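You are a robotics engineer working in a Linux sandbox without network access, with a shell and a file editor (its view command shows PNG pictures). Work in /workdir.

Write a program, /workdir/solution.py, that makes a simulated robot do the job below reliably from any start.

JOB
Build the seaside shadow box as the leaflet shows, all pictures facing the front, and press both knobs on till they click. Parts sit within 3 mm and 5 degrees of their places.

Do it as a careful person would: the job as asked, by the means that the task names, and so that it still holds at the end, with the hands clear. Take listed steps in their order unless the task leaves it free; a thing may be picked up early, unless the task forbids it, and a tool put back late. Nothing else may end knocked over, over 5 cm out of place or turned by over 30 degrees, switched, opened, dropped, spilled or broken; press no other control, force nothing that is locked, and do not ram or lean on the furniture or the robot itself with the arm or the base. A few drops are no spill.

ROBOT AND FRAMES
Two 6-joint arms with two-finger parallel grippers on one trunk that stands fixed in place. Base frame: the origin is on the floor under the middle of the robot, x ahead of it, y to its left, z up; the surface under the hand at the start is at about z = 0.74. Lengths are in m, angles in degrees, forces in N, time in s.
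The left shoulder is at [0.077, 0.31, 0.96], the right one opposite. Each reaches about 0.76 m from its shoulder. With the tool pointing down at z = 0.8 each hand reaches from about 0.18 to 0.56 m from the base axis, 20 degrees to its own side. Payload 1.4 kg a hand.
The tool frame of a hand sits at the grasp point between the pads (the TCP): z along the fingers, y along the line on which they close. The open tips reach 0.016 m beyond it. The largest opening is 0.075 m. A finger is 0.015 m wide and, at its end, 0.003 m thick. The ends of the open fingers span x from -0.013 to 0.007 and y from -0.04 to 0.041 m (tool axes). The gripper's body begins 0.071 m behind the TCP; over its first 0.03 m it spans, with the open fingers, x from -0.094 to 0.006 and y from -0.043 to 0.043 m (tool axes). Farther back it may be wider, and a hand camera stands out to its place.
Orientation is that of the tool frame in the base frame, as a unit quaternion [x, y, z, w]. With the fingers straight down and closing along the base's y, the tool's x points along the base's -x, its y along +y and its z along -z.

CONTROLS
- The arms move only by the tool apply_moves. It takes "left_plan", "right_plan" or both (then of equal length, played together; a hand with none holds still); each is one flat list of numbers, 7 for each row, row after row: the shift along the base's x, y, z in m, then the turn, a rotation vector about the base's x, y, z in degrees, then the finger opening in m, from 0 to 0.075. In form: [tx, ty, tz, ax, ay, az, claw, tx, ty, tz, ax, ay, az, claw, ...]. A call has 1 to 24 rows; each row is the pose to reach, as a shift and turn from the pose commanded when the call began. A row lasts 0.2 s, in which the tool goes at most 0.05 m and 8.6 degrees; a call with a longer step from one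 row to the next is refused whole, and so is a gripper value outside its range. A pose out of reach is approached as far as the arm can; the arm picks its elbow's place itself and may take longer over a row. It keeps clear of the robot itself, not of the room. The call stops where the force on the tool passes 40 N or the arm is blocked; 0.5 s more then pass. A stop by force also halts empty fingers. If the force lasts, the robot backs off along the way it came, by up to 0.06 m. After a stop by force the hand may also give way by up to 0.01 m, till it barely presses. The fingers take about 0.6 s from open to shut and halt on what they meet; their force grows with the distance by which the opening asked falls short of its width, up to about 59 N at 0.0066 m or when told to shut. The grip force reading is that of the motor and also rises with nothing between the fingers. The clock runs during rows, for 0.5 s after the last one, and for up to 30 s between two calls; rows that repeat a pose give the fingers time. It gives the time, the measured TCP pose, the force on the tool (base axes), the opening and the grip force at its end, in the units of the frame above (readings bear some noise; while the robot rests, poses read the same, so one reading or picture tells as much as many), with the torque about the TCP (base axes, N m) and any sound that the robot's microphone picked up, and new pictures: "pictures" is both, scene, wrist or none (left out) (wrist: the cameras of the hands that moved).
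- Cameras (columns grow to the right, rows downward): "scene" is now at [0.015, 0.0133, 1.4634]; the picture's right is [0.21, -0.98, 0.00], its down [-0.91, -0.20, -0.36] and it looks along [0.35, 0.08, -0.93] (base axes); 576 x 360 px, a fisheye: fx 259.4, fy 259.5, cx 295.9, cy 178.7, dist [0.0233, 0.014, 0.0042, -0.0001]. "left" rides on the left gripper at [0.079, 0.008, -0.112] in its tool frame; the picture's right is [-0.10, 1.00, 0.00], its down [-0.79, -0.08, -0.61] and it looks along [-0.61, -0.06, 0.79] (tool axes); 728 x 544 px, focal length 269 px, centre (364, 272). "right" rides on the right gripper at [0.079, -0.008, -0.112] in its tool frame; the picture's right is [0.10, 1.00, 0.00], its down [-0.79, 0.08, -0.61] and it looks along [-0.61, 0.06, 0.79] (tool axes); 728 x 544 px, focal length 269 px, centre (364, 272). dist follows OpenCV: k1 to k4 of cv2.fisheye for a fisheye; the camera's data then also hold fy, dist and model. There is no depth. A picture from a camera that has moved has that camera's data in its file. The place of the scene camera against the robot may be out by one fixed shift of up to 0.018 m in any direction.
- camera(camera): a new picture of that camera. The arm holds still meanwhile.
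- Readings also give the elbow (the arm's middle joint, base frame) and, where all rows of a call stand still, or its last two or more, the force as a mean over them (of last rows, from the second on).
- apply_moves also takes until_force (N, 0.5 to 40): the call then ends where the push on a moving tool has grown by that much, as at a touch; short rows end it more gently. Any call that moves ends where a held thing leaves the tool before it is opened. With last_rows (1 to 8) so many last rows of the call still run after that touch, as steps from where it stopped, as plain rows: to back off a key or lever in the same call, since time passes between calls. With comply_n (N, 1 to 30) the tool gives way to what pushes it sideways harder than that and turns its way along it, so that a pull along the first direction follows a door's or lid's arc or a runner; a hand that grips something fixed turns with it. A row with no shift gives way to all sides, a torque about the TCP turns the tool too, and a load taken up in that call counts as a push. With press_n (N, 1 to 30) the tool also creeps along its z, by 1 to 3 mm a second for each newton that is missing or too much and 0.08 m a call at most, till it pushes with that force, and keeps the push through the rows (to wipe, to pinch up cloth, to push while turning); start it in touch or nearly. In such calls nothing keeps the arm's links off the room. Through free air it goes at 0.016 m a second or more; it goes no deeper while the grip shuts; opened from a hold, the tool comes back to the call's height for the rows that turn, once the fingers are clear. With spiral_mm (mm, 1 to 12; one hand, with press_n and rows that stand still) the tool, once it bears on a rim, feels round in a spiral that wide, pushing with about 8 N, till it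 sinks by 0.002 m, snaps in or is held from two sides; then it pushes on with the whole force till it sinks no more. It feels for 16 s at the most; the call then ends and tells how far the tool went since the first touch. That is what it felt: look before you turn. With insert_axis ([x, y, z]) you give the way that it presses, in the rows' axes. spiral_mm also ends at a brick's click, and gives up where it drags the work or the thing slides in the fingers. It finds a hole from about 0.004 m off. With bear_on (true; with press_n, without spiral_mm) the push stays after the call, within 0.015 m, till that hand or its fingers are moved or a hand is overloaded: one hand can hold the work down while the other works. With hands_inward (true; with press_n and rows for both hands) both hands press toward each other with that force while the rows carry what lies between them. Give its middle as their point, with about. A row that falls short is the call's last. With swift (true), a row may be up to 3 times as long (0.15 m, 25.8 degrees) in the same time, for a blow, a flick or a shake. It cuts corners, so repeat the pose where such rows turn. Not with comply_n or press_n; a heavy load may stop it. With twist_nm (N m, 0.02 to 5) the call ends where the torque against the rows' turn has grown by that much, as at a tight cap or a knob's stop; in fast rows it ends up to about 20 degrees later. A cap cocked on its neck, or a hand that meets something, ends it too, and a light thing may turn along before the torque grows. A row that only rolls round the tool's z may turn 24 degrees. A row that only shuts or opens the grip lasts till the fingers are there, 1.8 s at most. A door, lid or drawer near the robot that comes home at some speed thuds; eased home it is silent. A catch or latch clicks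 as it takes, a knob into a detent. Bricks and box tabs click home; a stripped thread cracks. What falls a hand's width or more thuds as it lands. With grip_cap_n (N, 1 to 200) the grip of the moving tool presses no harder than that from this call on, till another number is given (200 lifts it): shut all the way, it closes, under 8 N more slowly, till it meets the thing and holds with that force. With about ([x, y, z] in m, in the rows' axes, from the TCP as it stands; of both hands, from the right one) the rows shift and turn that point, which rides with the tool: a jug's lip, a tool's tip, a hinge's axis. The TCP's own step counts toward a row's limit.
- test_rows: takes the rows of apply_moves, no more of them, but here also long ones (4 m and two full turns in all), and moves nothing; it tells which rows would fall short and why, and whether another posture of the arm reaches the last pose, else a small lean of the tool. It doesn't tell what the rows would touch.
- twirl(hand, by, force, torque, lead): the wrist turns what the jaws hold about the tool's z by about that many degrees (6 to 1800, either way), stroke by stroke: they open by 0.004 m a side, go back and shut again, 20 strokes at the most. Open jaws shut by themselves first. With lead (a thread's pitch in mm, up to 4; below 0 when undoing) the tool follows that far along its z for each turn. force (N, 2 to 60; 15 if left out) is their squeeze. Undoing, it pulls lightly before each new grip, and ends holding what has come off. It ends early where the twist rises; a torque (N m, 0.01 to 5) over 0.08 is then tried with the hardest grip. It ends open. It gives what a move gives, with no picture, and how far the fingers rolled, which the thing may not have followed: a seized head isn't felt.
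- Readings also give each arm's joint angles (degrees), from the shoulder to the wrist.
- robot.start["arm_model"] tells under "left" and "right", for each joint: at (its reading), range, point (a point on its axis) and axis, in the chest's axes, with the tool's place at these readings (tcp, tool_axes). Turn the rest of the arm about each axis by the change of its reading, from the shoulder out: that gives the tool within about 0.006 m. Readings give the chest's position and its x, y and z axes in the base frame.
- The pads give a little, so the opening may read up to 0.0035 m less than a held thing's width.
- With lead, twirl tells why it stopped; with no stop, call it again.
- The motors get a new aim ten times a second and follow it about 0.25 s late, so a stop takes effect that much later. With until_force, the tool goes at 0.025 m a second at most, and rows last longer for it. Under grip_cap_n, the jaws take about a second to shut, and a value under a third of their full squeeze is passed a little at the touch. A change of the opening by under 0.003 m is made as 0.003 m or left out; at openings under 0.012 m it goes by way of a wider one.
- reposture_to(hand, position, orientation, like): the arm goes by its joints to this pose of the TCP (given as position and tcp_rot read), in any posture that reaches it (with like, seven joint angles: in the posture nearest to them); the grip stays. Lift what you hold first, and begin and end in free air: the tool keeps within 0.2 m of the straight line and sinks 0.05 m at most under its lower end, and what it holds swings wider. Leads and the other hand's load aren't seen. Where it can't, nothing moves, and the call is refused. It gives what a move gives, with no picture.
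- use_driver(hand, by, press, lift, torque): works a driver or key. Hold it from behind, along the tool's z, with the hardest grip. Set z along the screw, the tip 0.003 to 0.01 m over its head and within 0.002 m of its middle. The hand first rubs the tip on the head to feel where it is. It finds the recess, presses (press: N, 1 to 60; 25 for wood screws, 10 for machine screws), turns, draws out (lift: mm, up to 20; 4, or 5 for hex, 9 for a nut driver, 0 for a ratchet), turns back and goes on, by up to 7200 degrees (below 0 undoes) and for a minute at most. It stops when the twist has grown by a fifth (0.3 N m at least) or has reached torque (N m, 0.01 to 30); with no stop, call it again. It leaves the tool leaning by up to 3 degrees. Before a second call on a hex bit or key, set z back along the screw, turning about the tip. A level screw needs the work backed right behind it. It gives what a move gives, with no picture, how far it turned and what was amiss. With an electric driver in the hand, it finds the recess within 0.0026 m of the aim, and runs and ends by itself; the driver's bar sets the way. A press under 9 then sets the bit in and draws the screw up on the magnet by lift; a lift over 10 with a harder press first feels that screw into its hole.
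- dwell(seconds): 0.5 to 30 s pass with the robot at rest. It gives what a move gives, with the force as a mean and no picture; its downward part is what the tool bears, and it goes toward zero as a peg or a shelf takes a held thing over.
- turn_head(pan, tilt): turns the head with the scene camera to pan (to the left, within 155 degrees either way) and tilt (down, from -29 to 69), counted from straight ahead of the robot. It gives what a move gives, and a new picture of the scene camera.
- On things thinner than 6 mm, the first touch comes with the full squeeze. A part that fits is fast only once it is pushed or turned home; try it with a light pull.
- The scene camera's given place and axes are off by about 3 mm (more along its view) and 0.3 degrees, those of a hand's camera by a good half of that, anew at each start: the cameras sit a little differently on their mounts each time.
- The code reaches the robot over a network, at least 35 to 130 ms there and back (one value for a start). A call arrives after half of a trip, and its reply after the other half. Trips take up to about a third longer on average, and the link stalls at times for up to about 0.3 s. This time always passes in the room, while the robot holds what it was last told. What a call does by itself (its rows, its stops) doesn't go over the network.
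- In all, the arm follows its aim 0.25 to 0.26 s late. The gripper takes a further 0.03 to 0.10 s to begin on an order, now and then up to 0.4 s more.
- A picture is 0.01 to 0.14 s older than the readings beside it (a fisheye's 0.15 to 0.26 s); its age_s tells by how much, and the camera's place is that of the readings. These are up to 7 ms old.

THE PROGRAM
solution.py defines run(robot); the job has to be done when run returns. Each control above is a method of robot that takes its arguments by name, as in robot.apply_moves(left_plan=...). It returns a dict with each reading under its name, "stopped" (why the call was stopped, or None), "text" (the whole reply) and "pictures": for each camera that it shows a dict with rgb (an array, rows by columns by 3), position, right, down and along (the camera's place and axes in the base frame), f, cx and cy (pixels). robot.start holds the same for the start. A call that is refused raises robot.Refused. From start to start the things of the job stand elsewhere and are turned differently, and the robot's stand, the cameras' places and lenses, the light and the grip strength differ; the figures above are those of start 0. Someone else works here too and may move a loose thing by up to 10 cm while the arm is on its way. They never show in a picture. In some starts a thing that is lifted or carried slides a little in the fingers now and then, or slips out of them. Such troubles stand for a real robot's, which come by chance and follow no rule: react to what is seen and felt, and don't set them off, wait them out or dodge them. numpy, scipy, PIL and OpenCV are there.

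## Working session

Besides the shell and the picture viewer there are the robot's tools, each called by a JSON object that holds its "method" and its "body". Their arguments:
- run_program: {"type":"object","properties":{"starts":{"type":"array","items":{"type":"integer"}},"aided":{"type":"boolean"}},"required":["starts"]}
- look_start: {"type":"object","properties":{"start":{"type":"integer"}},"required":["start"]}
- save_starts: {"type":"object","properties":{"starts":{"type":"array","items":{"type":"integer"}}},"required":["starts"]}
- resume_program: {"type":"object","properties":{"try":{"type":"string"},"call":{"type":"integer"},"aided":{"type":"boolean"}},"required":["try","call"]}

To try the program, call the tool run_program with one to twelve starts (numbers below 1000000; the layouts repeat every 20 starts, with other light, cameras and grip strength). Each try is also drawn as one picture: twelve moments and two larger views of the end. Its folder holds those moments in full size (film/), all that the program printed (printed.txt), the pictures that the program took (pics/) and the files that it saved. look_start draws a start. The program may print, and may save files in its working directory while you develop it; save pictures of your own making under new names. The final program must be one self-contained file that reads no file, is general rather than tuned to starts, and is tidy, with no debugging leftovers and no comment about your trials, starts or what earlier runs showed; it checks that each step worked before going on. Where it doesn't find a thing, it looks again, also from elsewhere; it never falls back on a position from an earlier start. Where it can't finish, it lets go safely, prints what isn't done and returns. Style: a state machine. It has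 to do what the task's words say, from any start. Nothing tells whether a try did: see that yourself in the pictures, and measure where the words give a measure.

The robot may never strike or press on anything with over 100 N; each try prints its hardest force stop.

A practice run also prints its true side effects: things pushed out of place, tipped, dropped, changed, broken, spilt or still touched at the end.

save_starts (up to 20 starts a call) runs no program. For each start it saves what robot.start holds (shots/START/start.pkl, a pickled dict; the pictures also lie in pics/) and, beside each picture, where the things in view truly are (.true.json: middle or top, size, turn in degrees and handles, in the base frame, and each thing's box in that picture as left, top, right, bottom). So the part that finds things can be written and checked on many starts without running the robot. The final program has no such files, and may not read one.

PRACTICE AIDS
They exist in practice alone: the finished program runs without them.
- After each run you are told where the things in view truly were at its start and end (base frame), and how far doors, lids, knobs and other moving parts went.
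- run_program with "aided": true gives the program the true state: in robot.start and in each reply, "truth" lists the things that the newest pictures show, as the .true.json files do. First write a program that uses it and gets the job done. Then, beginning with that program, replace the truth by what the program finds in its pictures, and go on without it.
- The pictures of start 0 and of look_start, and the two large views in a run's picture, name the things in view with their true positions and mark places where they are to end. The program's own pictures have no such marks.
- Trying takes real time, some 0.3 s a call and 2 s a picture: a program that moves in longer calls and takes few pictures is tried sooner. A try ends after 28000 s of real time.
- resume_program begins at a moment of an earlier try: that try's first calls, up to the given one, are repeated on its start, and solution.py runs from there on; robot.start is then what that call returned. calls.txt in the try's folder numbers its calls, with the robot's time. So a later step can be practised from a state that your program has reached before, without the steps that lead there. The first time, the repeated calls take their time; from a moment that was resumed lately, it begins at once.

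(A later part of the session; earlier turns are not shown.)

```bash
cd /workdir && ls && wc -l src/*.py && cat src/00_head.py src/10_geometry.py src/15_chain.py
```

```text
__pycache__
build.sh
dev
lib0.py
mont.py
pics
runs
shots
solution.py
src
start0
tab.py
tab.txt
v
     7 src/00_head.py
    85 src/10_geometry.py
    68 src/15_chain.py
   162 src/20_render.py
   239 src/30_track.py
   254 src/40_parts.py
   120 src/50_belief.py
   150 src/55_view.py
   211 src/60_arm.py
   126 src/65_kit.py
   236 src/70_plan.py
   320 src/80_job.py
  1978 total
"""Builds the seaside shadow box with two soft arms, guided by the hand cameras."""
import itertools

import cv2
import numpy as np
from scipy.spatial.transform import Rotation

# ---------------------------------------------------------------------------
# Poses (4 x 4 matrices; lengths in m, angles in degrees unless said otherwise)
# ---------------------------------------------------------------------------
MM = 0.001


def rotation(vector):
    """Rotation matrix of a rotation vector in radians."""
    return cv2.Rodrigues(np.asarray(vector, float))[0]


def rotation_vector(matrix):
    """Rotation vector, in radians, of a rotation matrix."""
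    return Rotation.from_matrix(matrix[:3, :3]).as_rotvec()


def pose(position=(0, 0, 0), matrix=None):
    result = np.eye(4)
    result[:3, 3] = position
    if matrix is not None:
        result[:3, :3] = matrix
    return result


def shift(x=0.0, y=0.0, z=0.0):
    return pose((x, y, z))


def turn(axis, degrees):
    return pose(matrix=rotation(np.radians(degrees) * np.eye(3)["xyz".index(axis)]))


def inverse(T):
    return pose(-T[:3, :3].T @ T[:3, 3], T[:3, :3].T)


def apply(T, points):
    return np.asarray(points, float) @ T[:3, :3].T + T[:3, 3]


def nudge(step):
    """The pose of a small step: three shifts, then a rotation vector in radians."""
    return pose(step[:3], rotation(step[3:]))


def step_of(T):
    return np.r_[T[:3, 3], rotation_vector(T)]


def cross_matrix(v):
    return np.array([[0, -v[2], v[1]], [v[2], 0, -v[0]], [-v[1], v[0], 0.0]])


def adjoint(T):
    """Carries a small step from the frame T into the frame that T is given in."""
    result = np.zeros((6, 6))
    result[:3, :3] = result[3:, 3:] = T[:3, :3]
    result[:3, 3:] = cross_matrix(T[:3, 3]) @ T[:3, :3]
    return result


def heading(T):
    return np.degrees(np.arctan2(T[1, 0], T[0, 0]))


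def tilt(T):
    return np.degrees(np.arccos(np.clip(T[2, 2], -1, 1)))


def wrap(degrees, period=360):
    return (degrees + period / 2) % period - period / 2


def blend(A, B, share):
    """The pose that share of the way from A to B."""
    arc = rotation_vector(B[:3, :3] @ A[:3, :3].T)
    return pose(A[:3, 3] + share * (B[:3, 3] - A[:3, 3]), rotation(share * arc) @ A[:3, :3])


def gap(A, B):
    """Distance (m) and angle (degrees) between two poses."""
    return (np.linalg.norm(A[:3, 3] - B[:3, 3]),
            np.degrees(np.linalg.norm(rotation_vector(A[:3, :3].T @ B[:3, :3]))))


# ---------------------------------------------------------------------------
# Arm kinematics
# ---------------------------------------------------------------------------
JOINTS = [0, 1, 3, 4, 5, 6]


def spins(axis, radians):
    """Rotation matrices about one axis, one for each angle."""
    K = cross_matrix(axis)
    radians = np.asarray(radians)[..., None, None]
    return np.eye(3) + np.sin(radians) * K + (1 - np.cos(radians)) * (K @ K)


def swing(axis, a, b):
    """The angle about the axis, in radians, that takes direction a toward direction b."""
    return np.arctan2(np.cross(a, b) @ axis, (a * b).sum(-1) - (a @ axis) * (b @ axis))


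class Chain:
    """One arm: a swivel, three parallel hinges, and a wrist whose two axes meet."""

    def __init__(self, start, side):
        model, chest = start["arm_model"][side], pose(start["chest position"], np.array(start["chest axes"]).T)
        self.rest, self.limits = np.array(model["at"])[JOINTS], np.array(model["range"])[JOINTS]
        self.points = apply(chest, model["point"])[JOINTS]
        self.axes = np.array(model["axis"])[JOINTS] @ chest[:3, :3].T
        self.axes /= np.linalg.norm(self.axes, axis=1)[:, None]
        self.tool = chest @ pose(model["tcp"], Rotation.from_matrix(np.array(model["tool_axes"]).T).as_matrix())
        self.wrist = self.points[5] + self.axes[5] * ((self.points[4] - self.points[5]) @ self.axes[5])

    def forward(self, angles):
        """The tool's pose, each joint's place, and the tool's step (own frame) for a radian of each joint."""
        T, places, axes = np.eye(4), [], []
        for point, axis, angle in zip(self.points, self.axes, np.radians(angles - self.rest)):
            places.append(apply(T, point))
            axes.append(T[:3, :3] @ axis)
            R = rotation(axis * angle)
            T = T @ pose(point - R @ point, R)
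        T, places, axes = T @ self.tool, np.array(places), np.array(axes)
        return T, places, np.vstack([(np.cross(axes, T[:3, 3] - places) @ T[:3, :3]).T, (axes @ T[:3, :3]).T])

    def solve(self, poses, offsets=0.0):
        """Joint angles (less offsets) for tool poses, and the degrees to spare (below 0: out of reach)."""
        poses = np.asarray(poses)
        swivel, hinge, _, _, bend, roll = self.axes
        base, shoulder, elbow, knuckle = self.points[:4]
        wrist = poses[..., :3, :3] @ apply(inverse(self.tool), self.wrist) + poses[..., :3, 3] - base
        first = swing(swivel, self.wrist - base, wrist)
        back = spins(swivel, -first)
        rest = back @ poses[..., :3, :3] @ self.tool[:3, :3].T
        pointing = rest @ roll
        a, b = hinge @ roll, hinge @ np.cross(bend, roll)
        fifth = np.sign(b) * (np.arcsin(np.clip(pointing @ hinge, -1, 1)) - np.arcsin(a))
        pitch = swing(hinge, spins(bend, fifth) @ roll, pointing)
        sixth = swing(roll, bend, spins(bend, -fifth) @ spins(hinge, -pitch) @ rest @ bend)
        span = (back @ wrist[..., None])[..., 0] + base - spins(hinge, pitch) @ (self.wrist - knuckle) - shoulder
        upper, fore = elbow - shoulder, knuckle - elbow
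        sizes = np.linalg.norm(upper), np.linalg.norm(fore)
        cosine = ((span ** 2).sum(-1) - sizes[0] ** 2 - sizes[1] ** 2) / (2 * sizes[0] * sizes[1])
        third = np.arccos(np.clip(cosine, -1, 1)) - swing(hinge, upper, fore)
        second = swing(hinge, upper + spins(hinge, third) @ fore, span)
        angles = np.stack([first, second, third, pitch - second - third, fifth, sixth], -1)
        middle = self.limits.mean(1)
        angles = middle + wrap(self.rest + np.degrees(angles) - offsets - middle)
        spare = np.minimum(angles - self.limits[:, 0], self.limits[:, 1] - angles).min(-1)
        return angles, np.minimum(spare, (0.97 - cosine) * 100)
```

```bash
cd /workdir && cat src/20_render.py src/30_track.py
```

```text
# ---------------------------------------------------------------------------
# Meshes and a small renderer
# ---------------------------------------------------------------------------
class Mesh:
    """Convex, flat-coloured faces, and the boxes that bound them. Sizes are given in mm and kept in m."""

    def __init__(self):
        self.faces, self.colours, self.normals, self.shades, self.solids = [], [], [], [], []

    def fill(self, corners):
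        low, high = np.min(corners, 0) * MM, np.max(corners, 0) * MM
        self.solids.append((shift(*(low + high) / 2), (high - low) / 2))
        return self

    def face(self, corners, colour, outward, shade=None):
        corners = np.array(corners, float) * MM
        normal = np.cross(corners - corners.mean(0), np.roll(corners, -1, 0) - corners.mean(0)).sum(0)
        size = np.linalg.norm(normal)
        if size > 1e-12:
            self.faces.append(corners)
            self.normals.append(normal / size * (1 if normal @ outward >= 0 else -1))
            self.colours.append(colour)
            self.shades.append(np.nan if shade is None else shade)
        return self

    def loft(self, first, second, colour, ends=(True, True)):
        """The convex solid between two rings of corners. An end may have a colour of its own."""
        first, second = np.array(first, float), np.array(second, float)
        middle = (first.mean(0) + second.mean(0)) / 2
        for k in range(len(first)):
            quad = np.array([first[k - 1], first[k], second[k], second[k - 1]])
            self.face(quad, colour, quad.mean(0) - middle)
        for ring, end in zip((first, second), ends):
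            if end:
                self.face(ring, colour if end is True else end, ring.mean(0) - middle)
        return self.fill(np.vstack([first, second]))

    def block(self, xs, ys, zs, colour, top=True):
        ring = [(xs[0], ys[0]), (xs[1], ys[0]), (xs[1], ys[1]), (xs[0], ys[1])]
        return self.loft([(x, y, zs[0]) for x, y in ring], [(x, y, zs[1]) for x, y in ring], colour, (True, top))

    def drum(self, x, y, zs, radii, colour, top=True):
        rings = [[(x + u, y + v, z) for u, v in disc(0, 0, r)] for z, r in zip(zs, radii)]
        return self.loft(*rings, colour, (False, top))

    def add(self, other, T=np.eye(4)):
        self.faces += [apply(T, face) for face in other.faces]
        self.normals += [T[:3, :3] @ normal for normal in other.normals]
        self.colours += other.colours
        self.shades += other.shades
        self.solids += [(T @ middle, half) for middle, half in other.solids]
        return self

    def skin(self, spacing=0.016):
        """Points on the outsides of the bounding boxes."""
        points = []
        for middle, half in self.solids:
            grid = np.stack(np.meshgrid(*(np.linspace(-h, h, 2 + int(2 * h / spacing)) for h in half)), -1)
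            points.append(apply(middle, grid[(np.abs(grid) > half - 1e-9).sum(-1) >= 2]))
        return np.vstack(points)

    def packed(self):
        if getattr(self, "count", None) != len(self.faces):
            self.count = len(self.faces)
            self.corners = np.vstack(self.faces)
            self.starts = np.cumsum([0] + [len(face) for face in self.faces])
            self.table = np.array(self.normals), np.array(self.colours, float), np.array(self.shades)
        return self


def disc(x, y, radius, count=16):
    angles = np.arange(count) * 2 * np.pi / count
    return np.c_[x + radius * np.cos(angles), y + radius * np.sin(angles)]


class Lens:
    """A pinhole camera's focal length, centre and picture size, in pixels."""

    def __init__(self, f, cx, cy, width, height):
        self.f, self.cx, self.cy, self.width, self.height = f, cx, cy, width, height

    def project(self, points):
        points = np.atleast_2d(points)
        return points[:, :2] / np.maximum(points[:, 2:], 1e-3) * self.f + (self.cx, self.cy)

    def rays(self, pixels):
        pixels = np.atleast_2d(pixels)
        return np.c_[(pixels - (self.cx, self.cy)) / self.f, np.ones(len(pixels))]

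    def scaled(self, factor):
        return Lens(self.f * factor, (self.cx + 0.5) * factor - 0.5, (self.cy + 0.5) * factor - 0.5,
                    int(self.width * factor), int(self.height * factor))

    def cropped(self, x0, y0, x1, y1):
        return Lens(self.f, self.cx - x0, self.cy - y0, x1 - x0, y1 - y0)


def clip_near(corners, near=0.012):
    kept = []
    for a, b in zip(corners, np.roll(corners, -1, 0)):
        if a[2] >= near:
            kept.append(a)
        if (a[2] >= near) != (b[2] >= near):
            kept.append(a + (b - a) * (near - a[2]) / (b[2] - a[2]))
    return np.array(kept)


def render(items, camera, lens, fine=2):
    """Draws (mesh, pose) items from a camera pose, fine times oversampled.

    Gives the colour picture, and for each of its pixels the nearest item within it
    (-1 for the table) and that item's inverse depth.
    """
    big = lens.scaled(fine)
    nearness = np.zeros((big.height, big.width), np.float32)
    index = np.zeros(nearness.shape, np.int32)
    xs = ((np.arange(big.width) - big.cx) / big.f).astype(np.float32)
    ys = ((np.arange(big.height) - big.cy) / big.f).astype(np.float32)
    palette, owners = [np.array([TABLE_COLOUR], float)], [-1]
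    to_camera = inverse(camera)
    for number, (mesh, T) in enumerate(items):
        normals, colours, shades = mesh.packed().table
        upward = np.clip(normals @ T[2, :3], 0, 1)
        palette.append(colours * np.where(np.isnan(shades), 0.66 + 0.34 * upward, shades)[:, None])
        local = to_camera @ T
        points = apply(local, mesh.corners)
        normals = normals @ local[:3, :3].T
        firsts = mesh.starts[:-1]
        offsets = (normals * points[firsts]).sum(1)
        pixels = big.project(points)
        low, high = np.minimum.reduceat(pixels, firsts), np.maximum.reduceat(pixels, firsts)
        closest = np.minimum.reduceat(points[:, 2], firsts)
        inside = (high >= 0).all(1) & (low < (big.width, big.height)).all(1)
        ahead = np.maximum.reduceat(points[:, 2], firsts) > 0.012
        for k in np.flatnonzero((offsets < -1e-6) & ahead & (inside | (closest < 0.012))):
            span = slice(mesh.starts[k], mesh.starts[k + 1])
            outline = pixels[span] if closest[k] >= 0.012 else big.project(clip_near(points[span]))
            x0, y0 = np.maximum(np.ceil(outline.min(0)), 0).astype(int)
            x1, y1 = np.minimum(np.floor(outline.max(0)) + 1, (big.width, big.height)).astype(int)
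            if x1 <= x0 or y1 <= y0:
                continue
            following = np.concatenate([outline[1:], outline[:1]])
            rise = following[:, 1] - outline[:, 1]
            along = (np.arange(y0, y1)[:, None] - outline[:, 1]) / np.where(rise == 0, 1e-12, rise)
            crossing = outline[:, 0] + along * (following[:, 0] - outline[:, 0])
            met = (along >= 0) & (along <= 1)
            left = np.where(met, crossing, 1e9).min(1).astype(np.float32)[:, None]
            right = np.where(met, crossing, -1e9).max(1).astype(np.float32)[:, None]
            columns = np.arange(x0, x1, dtype=np.float32)
            a, b, c = (normals[k] / offsets[k]).astype(np.float32)
            here = (a * xs[x0:x1] + c) + (b * ys[y0:y1])[:, None]
            window = nearness[y0:y1, x0:x1]
            wins = (columns >= left) & (columns <= right) & (here > window)
            np.copyto(window, here, where=wins)
            np.copyto(index[y0:y1, x0:x1], len(owners) + k, where=wins)
        owners += [number] * len(offsets)
    size = (lens.width, lens.height)
    colour = cv2.resize(np.take(np.vstack(palette).astype(np.uint8), index, 0), size, interpolation=cv2.INTER_AREA)
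    middle = slice(fine // 2, None, fine)
    return colour, np.take(np.array(owners, np.int16), index[middle, middle]), nearness[middle, middle]


# ---------------------------------------------------------------------------
# Comparing a rendered view with a real picture
# ---------------------------------------------------------------------------
CHANNELS = np.array([[0.33, 0.45, 0.22], [1.5, -1.5, 0.0], [-0.6, -0.6, 1.2]], np.float32)


def features(rgb, blur=0.7):
    """Log brightness and two log colour ratios: steps in them hardly depend on the light."""
    return cv2.transform(np.log(cv2.GaussianBlur(rgb.astype(np.float32), (0, 0), blur) + 14), CHANNELS)


def gradients(image):
    return (cv2.Sobel(image, cv2.CV_32F, 1, 0, scale=0.125), cv2.Sobel(image, cv2.CV_32F, 0, 1, scale=0.125))


def sample(image, x, y):
    return cv2.remap(image, x.astype(np.float32), y.astype(np.float32), cv2.INTER_LINEAR,
                     borderMode=cv2.BORDER_REPLICATE)


class Picture:
    """A pinhole picture, with its features at full, half and quarter size."""

    def __init__(self, rgb, lens):
        self.rgb, self.lens, self.levels = rgb, lens, {}

    def level(self, shrink):
        if shrink not in self.levels:
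            lens = self.lens.scaled(1 / shrink)
            whole = self.rgb[:lens.height * shrink, :lens.width * shrink]
            small = cv2.resize(whole, (lens.width, lens.height), interpolation=cv2.INTER_AREA)
            self.levels[shrink] = lens, features(small)
        return self.levels[shrink]


def camera_pose(shot):
    axes = np.array([shot["right"], shot["down"], shot["along"]]).T
    return pose(shot["position"], Rotation.from_matrix(axes).as_matrix())


def hand_picture(shot):
    height, width = shot["rgb"].shape[:2]
    return Picture(shot["rgb"], Lens(shot["f"], shot["cx"] - 0.5, shot["cy"] - 0.5, width, height))


def overhead_picture(shot):
    """The fisheye's picture as a pinhole camera in its place would take it, looking straight down; and that pose."""
    lens = Lens(320, 340, 400, 680, 380)
    overhead = pose(shot["position"], np.array([[0, -1, 0], [-1, 0, 0], [0, 0, -1.0]]))
    pixels = np.mgrid[:lens.height, :lens.width][::-1].reshape(2, -1).T
    rays = lens.rays(pixels) @ (inverse(camera_pose(shot)) @ overhead)[:3, :3].T
    radius = np.hypot(rays[:, 0], rays[:, 1]) + 1e-9
    angle = np.arctan2(radius, rays[:, 2])
    scale = angle * np.polyval([*shot["dist"][::-1], 1], angle ** 2) / radius
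    x, y = (shot[centre] - 0.5 + shot[focal] * rays[:, k] * scale
            for k, (centre, focal) in enumerate((("cx", "f"), ("cy", "fy"))))
    maps = (values.reshape(lens.height, lens.width).astype(np.float32) for values in (x, y))
    return Picture(cv2.remap(shot["rgb"], *maps, cv2.INTER_CUBIC, borderMode=cv2.BORDER_REPLICATE), lens), overhead


def window_round(items, camera, lens, margin):
    """The part of the picture in which the items lie, or None."""
    points = np.vstack([apply(inverse(camera) @ T, mesh.packed().corners) for mesh, T in items])
    if points[:, 2].max() < 0.02:
        return None
    pixels = lens.project(points)
    x0, y0 = np.maximum(pixels.min(0) - margin, 0).astype(int)
    x1, y1 = np.minimum(pixels.max(0) + margin, (lens.width, lens.height)).astype(int)
    return (x0, y0, x1, y1) if min(x1 - x0, y1 - y0) > 8 else None


class Edges:
    """Points on the edges of a rendered view, and how well the picture matches them when shifted.

    targets are the items whose edges count, others only stand in front or behind, and
    nothing near the screens (the hand's own fingers) is used.
    """
    STEP = 0.5

    def __init__(self, picture, camera, targets, others=(), screens=(), shrink=1, reach=4, most=500):
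        lens, real = picture.level(shrink)
        self.count = 0
        window = window_round(targets, camera, lens, 8)
        if window is None:
            return
        crop = lens.cropped(*window)
        colour, owner, nearness = render([*targets, *others, *screens], camera, crop, 2 if shrink < 4 else 3)
        drawn = features(colour)
        gx, gy = gradients(drawn)
        xx, xy, yy = (np.einsum("ijk,ijk->ij", a, b) for a, b in ((gx, gx), (gx, gy), (gy, gy)))
        strength = np.sqrt(xx + yy)
        usable = strength > 0.045
        if screens:
            hidden = (owner >= len(targets) + len(others)).astype(np.uint8)
            usable &= cv2.dilate(hidden, disc_kernel(max(2, 4 // shrink))) == 0
        usable[:4] = usable[-4:] = usable[:, :4] = usable[:, -4:] = False
        v, u = np.nonzero(usable)
        if not len(u):
            return
        angle = 0.5 * np.arctan2(2 * xy[v, u], xx[v, u] - yy[v, u])
        normal = np.c_[np.cos(angle), np.sin(angle)]
        across = np.rint(normal).astype(int)
        ridge = ((strength[v, u] >= strength[v + across[:, 1], u + across[:, 0]])
                 & (strength[v, u] > strength[v - across[:, 1], u - across[:, 0]]))
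        u, v, normal = u[ridge], v[ridge], normal[ridge]
        around = np.array([(0, 0), (1, 0), (-1, 0), (0, 1), (0, -1), (1, 1), (1, -1), (-1, 1), (-1, -1)])
        us, vs = u[:, None] + around[:, 0], v[:, None] + around[:, 1]
        pick = np.arange(len(u)), nearness[vs, us].argmax(1)
        item, near = owner[vs, us][pick], nearness[vs, us][pick]
        chosen = []
        for number in range(len(targets)):
            own = np.flatnonzero(item == number)
            chosen.append(own[np.random.default_rng(0).permutation(len(own))[:most]])
        chosen = np.concatenate(chosen)
        self.count = len(chosen)
        if not self.count:
            return
        self.item, self.normal = item[chosen], normal[chosen]
        local = np.c_[u, v][chosen].astype(float)
        self.pixel = local + window[:2]
        self.point = crop.rays(local) / near[chosen, None]
        self.focal = lens.f
        self.shifts = np.arange(-reach, reach + 0.01, self.STEP)
        self._match(drawn, local, real, reach)

    def _slopes(self, image, pixels, half):
        """The change of the features across each edge, smoothed along it."""
        steps = np.arange(-half - self.STEP, half + self.STEP + 0.01, self.STEP)
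        nx, ny = self.normal[:, :1], self.normal[:, 1:]
        values = sum(sample(image, pixels[:, :1] + nx * steps - ny * side, pixels[:, 1:] + ny * steps + nx * side)
                     for side in (-1.2, 0, 1.2)) / 3
        return (values[:, 2:] - values[:, :-2]) / (2 * self.STEP)

    def _match(self, drawn, local, real, reach, half=3.0):
        """Scores each shift. Where the colours agree the brightness may step the wrong way, as it does in shadows."""
        taper = np.exp(-0.5 * (np.arange(-half, half + 0.01, self.STEP) / 2.0) ** 2).astype(np.float32)
        wanted, seen = self._slopes(drawn, local, half), self._slopes(real, self.pixel, half + reach)
        windows = np.lib.stride_tricks.sliding_window_view(seen, len(taper), 1)
        products = np.einsum("nsct,ntc->cns", windows, wanted * taper[:, None])
        light, colour = products[0], products[1] + products[2]
        product = colour + np.maximum(light, np.minimum(-0.7 * light, 2 * colour))
        energy = np.lib.stride_tricks.sliding_window_view((seen ** 2).sum(2), len(taper), 1) @ taper
        self.contrast = np.sqrt((wanted ** 2).sum(2) @ taper)
        floor = (0.22 * self.contrast[:, None]) ** 2 + 0.035 ** 2
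        self.score = product / (self.contrast[:, None] * np.sqrt(energy + floor))

    def peaks(self, expected, spread):
        """For each point, the best match near the expected shift: its shift and its score."""
        rows = np.arange(self.count)
        inner = self.score[:, 1:-1]
        summit = (inner >= self.score[:, :-2]) & (inner > self.score[:, 2:])
        merit = np.where(summit, inner - 0.15 * ((self.shifts[1:-1] - expected[:, None]) / spread) ** 2, -1e9)
        best = merit.argmax(1) + 1
        before, at, after = (self.score[rows, best + k] for k in (-1, 0, 1))
        fraction = np.clip(0.5 * (after - before) / np.maximum(2 * at - before - after, 1e-6), -1, 1)
        return self.shifts[best] + fraction * self.STEP, np.where(summit.any(1), at, 0)

    def solve(self, maps, blurs, prior, start, trusted):
        """The step that best lays the edges on the picture, given a prior (information, mean 0).

        For each target, maps holds its step in the camera's frame for a unit of each unknown,
        blurs the spread of that step which no picture removes, and trusted whether to use it.
        start is the step that the rendering already contains. Gives the whole step, the
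        information that the picture adds, and each point's agreement from 0 to 1.
        """
        slopes = pixel_slopes(self.point, self.normal, self.focal)
        members = [np.flatnonzero(self.item == number) for number in range(len(maps))]
        step, expected = np.zeros(len(start)), np.zeros(self.count)
        spread = max(self.shifts[-1] * 0.6, 1.0)
        for _ in range(9):
            found, score = self.peaks(expected, spread)
            agreement = np.clip((score - 0.3) / 0.4, 0, 1) / (1 + ((found - expected) / (0.8 * spread)) ** 2) ** 2
            weighted = slopes * (0.8 * agreement * np.minimum(self.contrast / 0.3, 1))[:, None]
            information, pull = np.zeros(prior.shape), -prior @ start
            for own, moves, blur, used in zip(members, maps, blurs, trusted):
                if used and len(own):
                    sharp = weighted[own].T @ slopes[own]
                    softened = moves.T @ np.linalg.inv(np.eye(6) + sharp @ blur)
                    information += softened @ sharp @ moves
                    pull += softened @ (weighted[own].T @ found[own])
            step = np.linalg.solve(information + prior, pull)
            expected = (slopes * (maps @ step)[self.item]).sum(1)
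            spread = max(spread * 0.7, 0.9)
        return start + step, information, np.clip((score - 0.3) / 0.3, 0, 1) * (np.abs(found - expected) < 1.2)


def pixel_slopes(points, directions, focal):
    """How far points move along directions in the picture, in pixels, for a step in the camera's frame."""
    x, y, z = np.atleast_2d(points).T
    nx, ny = np.asarray(directions, float).T
    by_shift = focal * np.c_[nx / z, ny / z, -(nx * x + ny * y) / z ** 2]
    return np.c_[by_shift, np.cross(points, by_shift)]


def disc_kernel(radius):
    return cv2.getStructuringElement(cv2.MORPH_ELLIPSE, (2 * radius + 1, 2 * radius + 1))


def direction_field(image):
    """Gradients scaled to about unit length wherever there is an edge."""
    field = np.dstack(gradients(image))
    return field / np.sqrt((field ** 2).sum(2, keepdims=True) + 0.06 ** 2)


def slide(picture, camera, targets, others, screens, reach, shrink=2):
    """Slides a rendered view over the picture by up to reach pixels.

    Gives the best score, the shift in pixels, and the middle of the targets' edges in the
    camera's frame; or None if the targets are not in view.
    """
    lens, real = picture.level(shrink)
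    window = window_round(targets, camera, lens, 3)
    if window is None:
        return None
    crop = lens.cropped(*window)
    colour, owner, nearness = render([*targets, *others], camera, crop)
    own = ((owner >= 0) & (owner < len(targets))).astype(np.uint8)
    key = "field", shrink
    if key not in picture.levels:
        field = direction_field(real)
        if screens:
            hidden = (render(screens, camera, lens, 1)[1] >= 0).astype(np.uint8)
            field[cv2.dilate(hidden, disc_kernel(max(2, 6 // shrink))) > 0] = 0
        picture.levels[key] = field
    template = direction_field(features(colour)) * cv2.dilate(own, disc_kernel(1))[..., None]
    weight = (template ** 2).sum(2)
    v, u = np.nonzero((weight > 0.3) & (own > 0))
    if len(u) < 8:
        return None
    r = int(np.ceil(reach / shrink))
    x0, y0, x1, y1 = window
    area = np.pad(picture.levels[key], ((r, r), (r, r), (0, 0)))[y0:y1 + 2 * r, x0:x1 + 2 * r]
    scores = sum(cv2.matchTemplate(np.ascontiguousarray(area[..., k:k + 3]),
                                   np.ascontiguousarray(template[..., k:k + 3]), cv2.TM_CCORR) for k in (0, 3))
    _, best, _, place = cv2.minMaxLoc(scores / weight.sum())
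    middle = crop.rays([[u.mean(), v.mean()]])[0] / nearness[v, u].mean()
    return best, (np.array(place) - r) * float(shrink), middle
```

```bash
cd /workdir && cat src/40_parts.py
```

```text
# ---------------------------------------------------------------------------
# The kit. Every part has x to the right, y to the back and z up from its foot (mm).
# ---------------------------------------------------------------------------
TABLE_Z = 0.74
BOARD_TOP, FLOOR_TOP, POST_TOP, PIN_TOP, LID_THICKNESS, SOCKET_DEPTH = 7.0, 12.0, 103.0, 118.5, 5.8, 8.6
PINS = (np.array([-80.5, -54.5]), np.array([80.5, 54.5]))

TABLE_COLOUR, SAND, SEA, BEECH = (200, 172, 130), (200, 182, 124), (72, 142, 190), (205, 172, 122)
WALNUT, WALNUT_TOP, PLYWOOD, SLATE = (128, 82, 54), (158, 110, 80), (165, 118, 88), (104, 108, 112)
WHITE, RED, YELLOW, GREEN = (235, 230, 222), (180, 42, 44), (220, 175, 45), (80, 150, 70)
PALE_BLUE, TEAL, NAVY, CHARCOAL = (170, 205, 225), (85, 165, 165), (35, 85, 150), (62, 62, 64)


def rectangle(x0, x1, z0, z1):
    return [(x0, z0), (x1, z0), (x1, z1), (x0, z1)]


def stroke(a, b, width):
    a, b = np.array(a, float), np.array(b, float)
    side = np.array([b[1] - a[1], a[0] - b[0]]) * width / 2 / np.linalg.norm(b - a)
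    return [a - side, b - side, b + side, a + side]


def plate(pieces, paint=(), edge=PLYWOOD, back=BEECH):
    """A 4 mm plate from convex (outline, colour) pieces, with painted shapes on its front."""
    mesh = Mesh()
    for outline, colour in pieces:
        mesh.loft([(x, -2, z) for x, z in outline], [(x, 2, z) for x, z in outline], edge, (colour, back or colour))
    for layer, (outline, colour) in enumerate(paint):
        for side in (-1, 1)[:1 if back else 2]:
            mesh.face([(x, side * (2.02 + 0.002 * layer), z) for x, z in outline], colour, (0, side, 0))
    return mesh


def tab(length, colour=PLYWOOD, height=9.5):
    return rectangle(-length / 2, length / 2, 0, height), colour


def breakers(length, count, top, drop, colour, foam, tab_length):
    width = length / count
    arc = [(width / 2 * s, top - drop * s * s) for s in np.linspace(1, -1, 7)]
    pieces, paint = [tab(tab_length)], []
    for middle in (np.arange(count) - (count - 1) / 2) * width:
        foot = [(middle - width / 2, 9.5), (middle + width / 2, 9.5)]
        pieces.append((foot + [(middle + x, z) for x, z in arc], foam))
        paint.append((foot + [(middle + x, z - 2.6) for x, z in arc], colour))
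    return plate(pieces, paint)


def huts_mesh():
    pieces, paint = [tab(30)], []
    for x, colour in ((-20, RED), (0, YELLOW), (20, GREEN)):
        foot = [(x - 10, 9.5), (x + 10, 9.5)]
        pieces.append((foot + [(x + 10, 35.7), (x, 45), (x - 10, 35.7)], WHITE))
        paint += [(foot + [(x + 10, 33.2), (x, 42.3), (x - 10, 33.2)], colour),
                  (rectangle(x - 4.2, x + 4.2, 13.2, 32), WHITE), (disc(x, 37.8, 2.1, 8), WHITE)]
    return plate(pieces, paint)


def boat_mesh():
    return plate([tab(18, (45, 110, 160), 21.5), ([(-15, 21.5), (15, 21.5), (22, 31.5), (-22, 31.5)], RED),
                  ([(-20.5, 31.5), (21, 31.5), (11, 47), (-10.6, 47)], WHITE),
                  ([(-10.6, 47), (11, 47), (1, 62), (-1, 62)], WHITE)],
                 [([(-17, 33.5), (-2, 33.5), (-2, 58)], YELLOW), (rectangle(-1, 1, 31.5, 62), WALNUT),
                  ([(-18.5, 27.2), (18.5, 27.2), (19.5, 29), (-19.5, 29)], WHITE)])


def pier_mesh():
    return plate([tab(38), (rectangle(-34, 34, 9.5, 44), (105, 165, 195)), (rectangle(-28, -2, 44, 54), WHITE),
                  ([(-30, 54), (0, 54), (-9, 61), (-21, 61)], GREEN)],
                 [(rectangle(-34, 34, 40, 44), WALNUT)]
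                 + [(rectangle(x - 1.2, x + 1.2, 9.5, 40), WALNUT) for x in range(-30, 31, 10)]
                 + [(rectangle(x - 1.5, x + 1.5, 46, 52), (35, 55, 90)) for x in (-24, -18, -12, -6)])


def lighthouse_mesh():
    def band(z0, z1):
        a, b = (10.3 - (z - 25) * 4 / 45 for z in (z0, z1))
        return [(-a, z0), (a, z0), (b, z1), (-b, z1)]

    return plate([tab(22), ([(-18, 9.5), (18, 9.5), (16, 20), (11, 25), (-12, 25), (-17, 21)], (105, 95, 88)),
                  (band(25, 70), RED), (rectangle(-8.3, 8.3, 70, 73), (35, 32, 30)),
                  (rectangle(-5, 5, 73, 79.7), YELLOW), ([(-6.8, 79.7), (6.8, 79.7), (0, 87)], RED)],
                 [(band(z0, z1), WHITE) for z0, z1 in ((25, 31.7), (39.5, 46.7), (54.5, 61.7))])


def wheel_mesh():
    cabins = disc(0, 58, 23.5, 12)
    return plate([tab(26), (disc(0, 58, 29, 24), PALE_BLUE),
                  ([(-19.7, 9.5), (19.7, 9.5), (10.5, 31.5), (-10.5, 31.5)], PALE_BLUE)],
                 [(stroke((0, 58), (x, 9.5), 2.5), (70, 82, 92)) for x in (-16, 16)]
                 + [(disc(x, z, 3.7, 10), (RED, YELLOW, (125, 75, 165))[k % 3]) for k, (x, z) in enumerate(cabins)]
                 + [(disc(0, 58, 3, 10), RED)])


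def side_mesh():
    return plate([(rectangle(-50, 50, 0, 90), WHITE)],
                 [(rectangle(x, x + 8, 0, 90), TEAL) for x in range(-44, 44, 16)], WHITE, None)


def sky_mesh():
    return plate([(rectangle(-76, 76, 0, 90), (125, 180, 230))],
                 [(rectangle(-76, 76, 0, 30.5), (50, 115, 170)), (disc(15, 73, 9), (245, 210, 70))], BEECH, BEECH)


def pane_mesh():
    """Only the pane's white border is drawn; its middle is clear."""
    border = (rectangle(-76, -66, 0, 90), rectangle(66, 76, 0, 90), rectangle(-66, 66, 83, 90),
              rectangle(-66, 66, 0, 7))
    return plate([(outline, WHITE) for outline in border], (), (150, 158, 158), (175, 178, 176))


def add_socket(mesh, x, y, z, length, height, colour, floor, slot=4.7, wall=3.0, lead=1.0):
    def ring(grow, level):
        a, b = (length + slot - 4) / 2 + grow, slot / 2 + grow
        return np.array([(u, v, level) for u, v in rectangle(x - a, x + a, y - b, y + b)])

    rings = [ring(wall, z), ring(wall, z + height), ring(lead, z + height), ring(0, z + height - 1.5 * lead),
             ring(0, z + 0.05)]
    up = np.array([0, 0, 1])
    for k, outward in enumerate(np.array([(-1, 0, 0), (0, -1, 0), (1, 0, 0), (0, 1, 0)])):
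        for a, b, facing, shade in zip(rings, rings[1:], (outward, up, up, -outward), (0.6, 1, 0.92, 0.42)):
            mesh.face([a[k - 1], a[k], b[k], b[k - 1]], colour, facing, shade)
    mesh.face(rings[-1], floor, up, 0.7).fill(np.vstack(rings))


def post_mesh():
    """A corner post with its two grooves; its outer corner is at the origin."""
    mesh, neck = Mesh(), POST_TOP - 1.5
    pillars = ((-11.6, 0, -11.6, 0, (1, 0, 1, 0)), (-16, -7.9, -16, -7.9, (0, 1, 0, 1)),
               (-16, -11.6, -3.3, 0, (0, 0, 1, 0)), (-3.3, 0, -16, -11.6, (1, 0, 0, 0)))
    for x0, x1, y0, y1, grooved in pillars:
        low = rectangle(x0, x1, y0, y1)
        high = rectangle(*(np.array([x0, x1, y0, y1]) + 1.2 * np.array(grooved) * (1, -1, 1, -1)))
        for k, (outward, side) in enumerate((((-1, 0, 0), 0), ((0, -1, 0), 2), ((1, 0, 0), 1), ((0, 1, 0), 3))):
            a, b = low[k - 1], low[k]
            mesh.face([(*a, FLOOR_TOP), (*b, FLOOR_TOP), (*b, neck), (*a, neck)], WALNUT, outward,
                      0.25 if grooved[side] else None)
            mesh.face([(*a, neck), (*b, neck), (*high[k], POST_TOP), (*high[k - 1], POST_TOP)], WALNUT, outward)
        mesh.face([(*corner, POST_TOP) for corner in high], WALNUT_TOP, (0, 0, 1))
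    return mesh.fill([(-16, -16, FLOOR_TOP), (0, 0, POST_TOP)])


# For each cutout: its mesh, the length of its tab, its holder on the board, its socket in the box,
# the height to which the fingertips reach down, and how far off its middle they may pinch.
CUTOUTS = {
    "surf": (breakers(128, 7, 25, 4.5, (165, 205, 200), WHITE, 60), 60, (-62, -105), (0, -36), 14, 36),
    "beach huts": (huts_mesh(), 30, (85, -105), (-36, -17), 24, 12),
    "boat": (boat_mesh(), 18, (85, -50), (38, -17), 34, 0),
    "wave": (breakers(132, 6, 36, 4.5, NAVY, (130, 170, 215), 76), 76, (-62, -50), (0, 1), 19, 36),
    "pier": (pier_mesh(), 38, (-75, 10), (-32, 19), 34, 12),
    "lighthouse": (lighthouse_mesh(), 22, (95, 10), (48, 21), 58, 0),
    "big wheel": (wheel_mesh(), 26, (15, 10), (4, 37), 64, 0),
}
SIDE_HOLDERS, SKY_HOLDER, PANE_HOLDER, RAILS = ((66, 85), (-66, 85)), (-30, 115), (-30, 60), (-108, 48)
HOLDER_DEPTH = 12.0


def box_mesh():
    mesh, post = Mesh().block((-88, 88), (-62, 62), (0, FLOOR_TOP), WALNUT, SAND), post_mesh()
    mesh.face([(x, -62.1, z) for x, z in rectangle(-28, 28, 1, 11)], (190, 145, 50), (0, -1, 0))
    for x, y in rectangle(-1, 1, -1, 1):
        mesh.add(post, pose((88 * x * MM, 62 * y * MM, 0), np.diag([x, y, 1.0])))
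    for x, y in PINS:
        mesh.drum(x, y, (POST_TOP, PIN_TOP - 2), (3, 3), BEECH, False).drum(x, y, (PIN_TOP - 2, PIN_TOP), (3, 1.8), BEECH)
    for name, (_, length, _, (x, y), _, _) in CUTOUTS.items():
        add_socket(mesh, x, y, FLOOR_TOP, length, SOCKET_DEPTH,
                   (205, 185, 130) if name in ("surf", "beach huts") else SEA, (120, 105, 80))
    return mesh


def board_mesh(holders, rails=()):
    mesh = Mesh().block((-140, 140), (-140, 140), (0, BOARD_TOP), CHARCOAL, SLATE)
    for (x, y), length, depth in holders:
        add_socket(mesh, x, y, BOARD_TOP, length, depth, BEECH, CHARCOAL)
    for x in rails:
        mesh.block((x - 4, x + 4), (-100, -20), (BOARD_TOP, 15.5), BEECH)
    return mesh


def lid_mesh():
    mesh, top = Mesh(), LID_THICKNESS
    for s in (-1, 1):
        mesh.block((-88, 88), (44 * s, 62 * s), (0, top), WALNUT, WALNUT_TOP)
        mesh.block((68 * s, 88 * s), (-44, 44), (0, top), WALNUT, WALNUT_TOP)
        mesh.block((70 * s, 83.3 * s), (-7, 7), (top, 17), WALNUT)
    for x, y in PINS:
        mesh.face([(*corner, top + 0.05) for corner in disc(x, y, 3.5)], (50, 34, 24), (0, 0, 1))
    return mesh.block((-83, 83), (-7, 7), (17, 27.3), WALNUT, WALNUT_TOP)


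def knob_mesh():
    return Mesh().drum(0, 0, (0, 14.3), (9.1, 9.1), RED, False).drum(0, 0, (14.3, 17), (9.1, 6.6), (195, 52, 54))


def leaflet_mesh():
    """The leaflet on its easel, with its title and pictures as plain patches."""
    patches = [(rectangle(-182, -20, 272, 284), (130, 128, 126)), (rectangle(-143, -58, 18, 80), (140, 112, 95)),
               (rectangle(52, 148, 14, 80), (155, 118, 70))]
    patches += [(rectangle(x - 29, x + 29, z, z + 46), (178, 170, 160)) for x in (-150, -50, 50, 150) for z in (102, 186)]
    sheet = plate([(rectangle(-210, 210, 0, 297), WHITE)], patches, WHITE, WHITE)
    return Mesh().add(sheet, turn("x", -30) @ shift(y=2 * MM)).block((-210, 210), (6, 185), (0, 4), WHITE)


# ---------------------------------------------------------------------------
# The hand, in the tool frame (mm)
# ---------------------------------------------------------------------------
FINGER_TIP = 16 * MM
# Up the finger: height, far edge, thickness.
FINGER_PROFILE = np.array([(15.7, -3.8, 2.8), (9.2, -12, 3.9), (-0.8, -21.6, 5.5), (-12.8, -30.8, 7.9),
                           (-25.8, -43.8, 13.3), (-38.8, -53, 18.6), (-50.8, -64, 23.5), (-61, -82, 26)])
MIRROR = pose(matrix=np.diag([1.0, -1.0, 1.0]))
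DOWN = pose(matrix=np.diag([-1.0, 1.0, -1.0]))


def finger_rings(heights):
    rings = []
    for z in heights:
        far, thick = (np.interp(-z, -FINGER_PROFILE[:, 0], FINGER_PROFILE[:, k]) for k in (1, 2))
        inner = (15.7 - z) * 0.038
        rings.append([(far, inner, z), (6.6, inner, z), (6.6, thick, z), (far, 0.2 * inner + 0.8 * thick, z)])
    return np.array(rings)


def finger_mesh():
    mesh, rings = Mesh(), finger_rings(FINGER_PROFILE[:, 0])
    for lower, upper in zip(rings, rings[1:]):
        mesh.loft(lower, upper, (50, 50, 52))
    mesh.shades = [1.0] * len(mesh.shades)
    return mesh


FINGER = finger_mesh()
CARRIAGE = Mesh().block((-94, 8), (-28, 29), (-72, -53), CHARCOAL)
PALM = (Mesh().block((-94, 7), (-50, 50), (-100, -62), CHARCOAL).drum(-44, 0, (-200, -100), (34, 34), CHARCOAL)
        .block((69, 89), (-16, 16), (-140, -124), CHARCOAL))


def hand_items(T, width):
    jaws = T @ shift(y=width / 2), T @ MIRROR @ shift(y=width / 2)
    return [(mesh, jaw) for mesh in (FINGER, CARRIAGE) for jaw in jaws] + [(PALM, T)]


def hand_probes(width):
    """Balls (x, y, z, radius in m) that outline the hand with its camera."""
    rings = finger_rings(np.arange(15.7, -62, -7.0))
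    outer = np.vstack([rings[:, 2] + share * (rings[:, 3] - rings[:, 2]) for share in (0, 0.33, 0.67, 1)])
    outer[:, 1] += width / 2 / MM
    fingers = np.c_[np.vstack([outer, outer * (1, -1, 1)]), np.zeros(2 * len(outer))]
    body = [(x, y, -78, 12) for x in np.linspace(-82, -5, 6) for y in np.linspace(-36, 36, 5)]
    wrist = [(-44, 0, -115, 40), (-44, 0, -165, 45), (20, 0, -122, 8), (45, 0, -120, 8), (82, 0, -117, 22)]
    return np.vstack([fingers, body, wrist]) * MM
```

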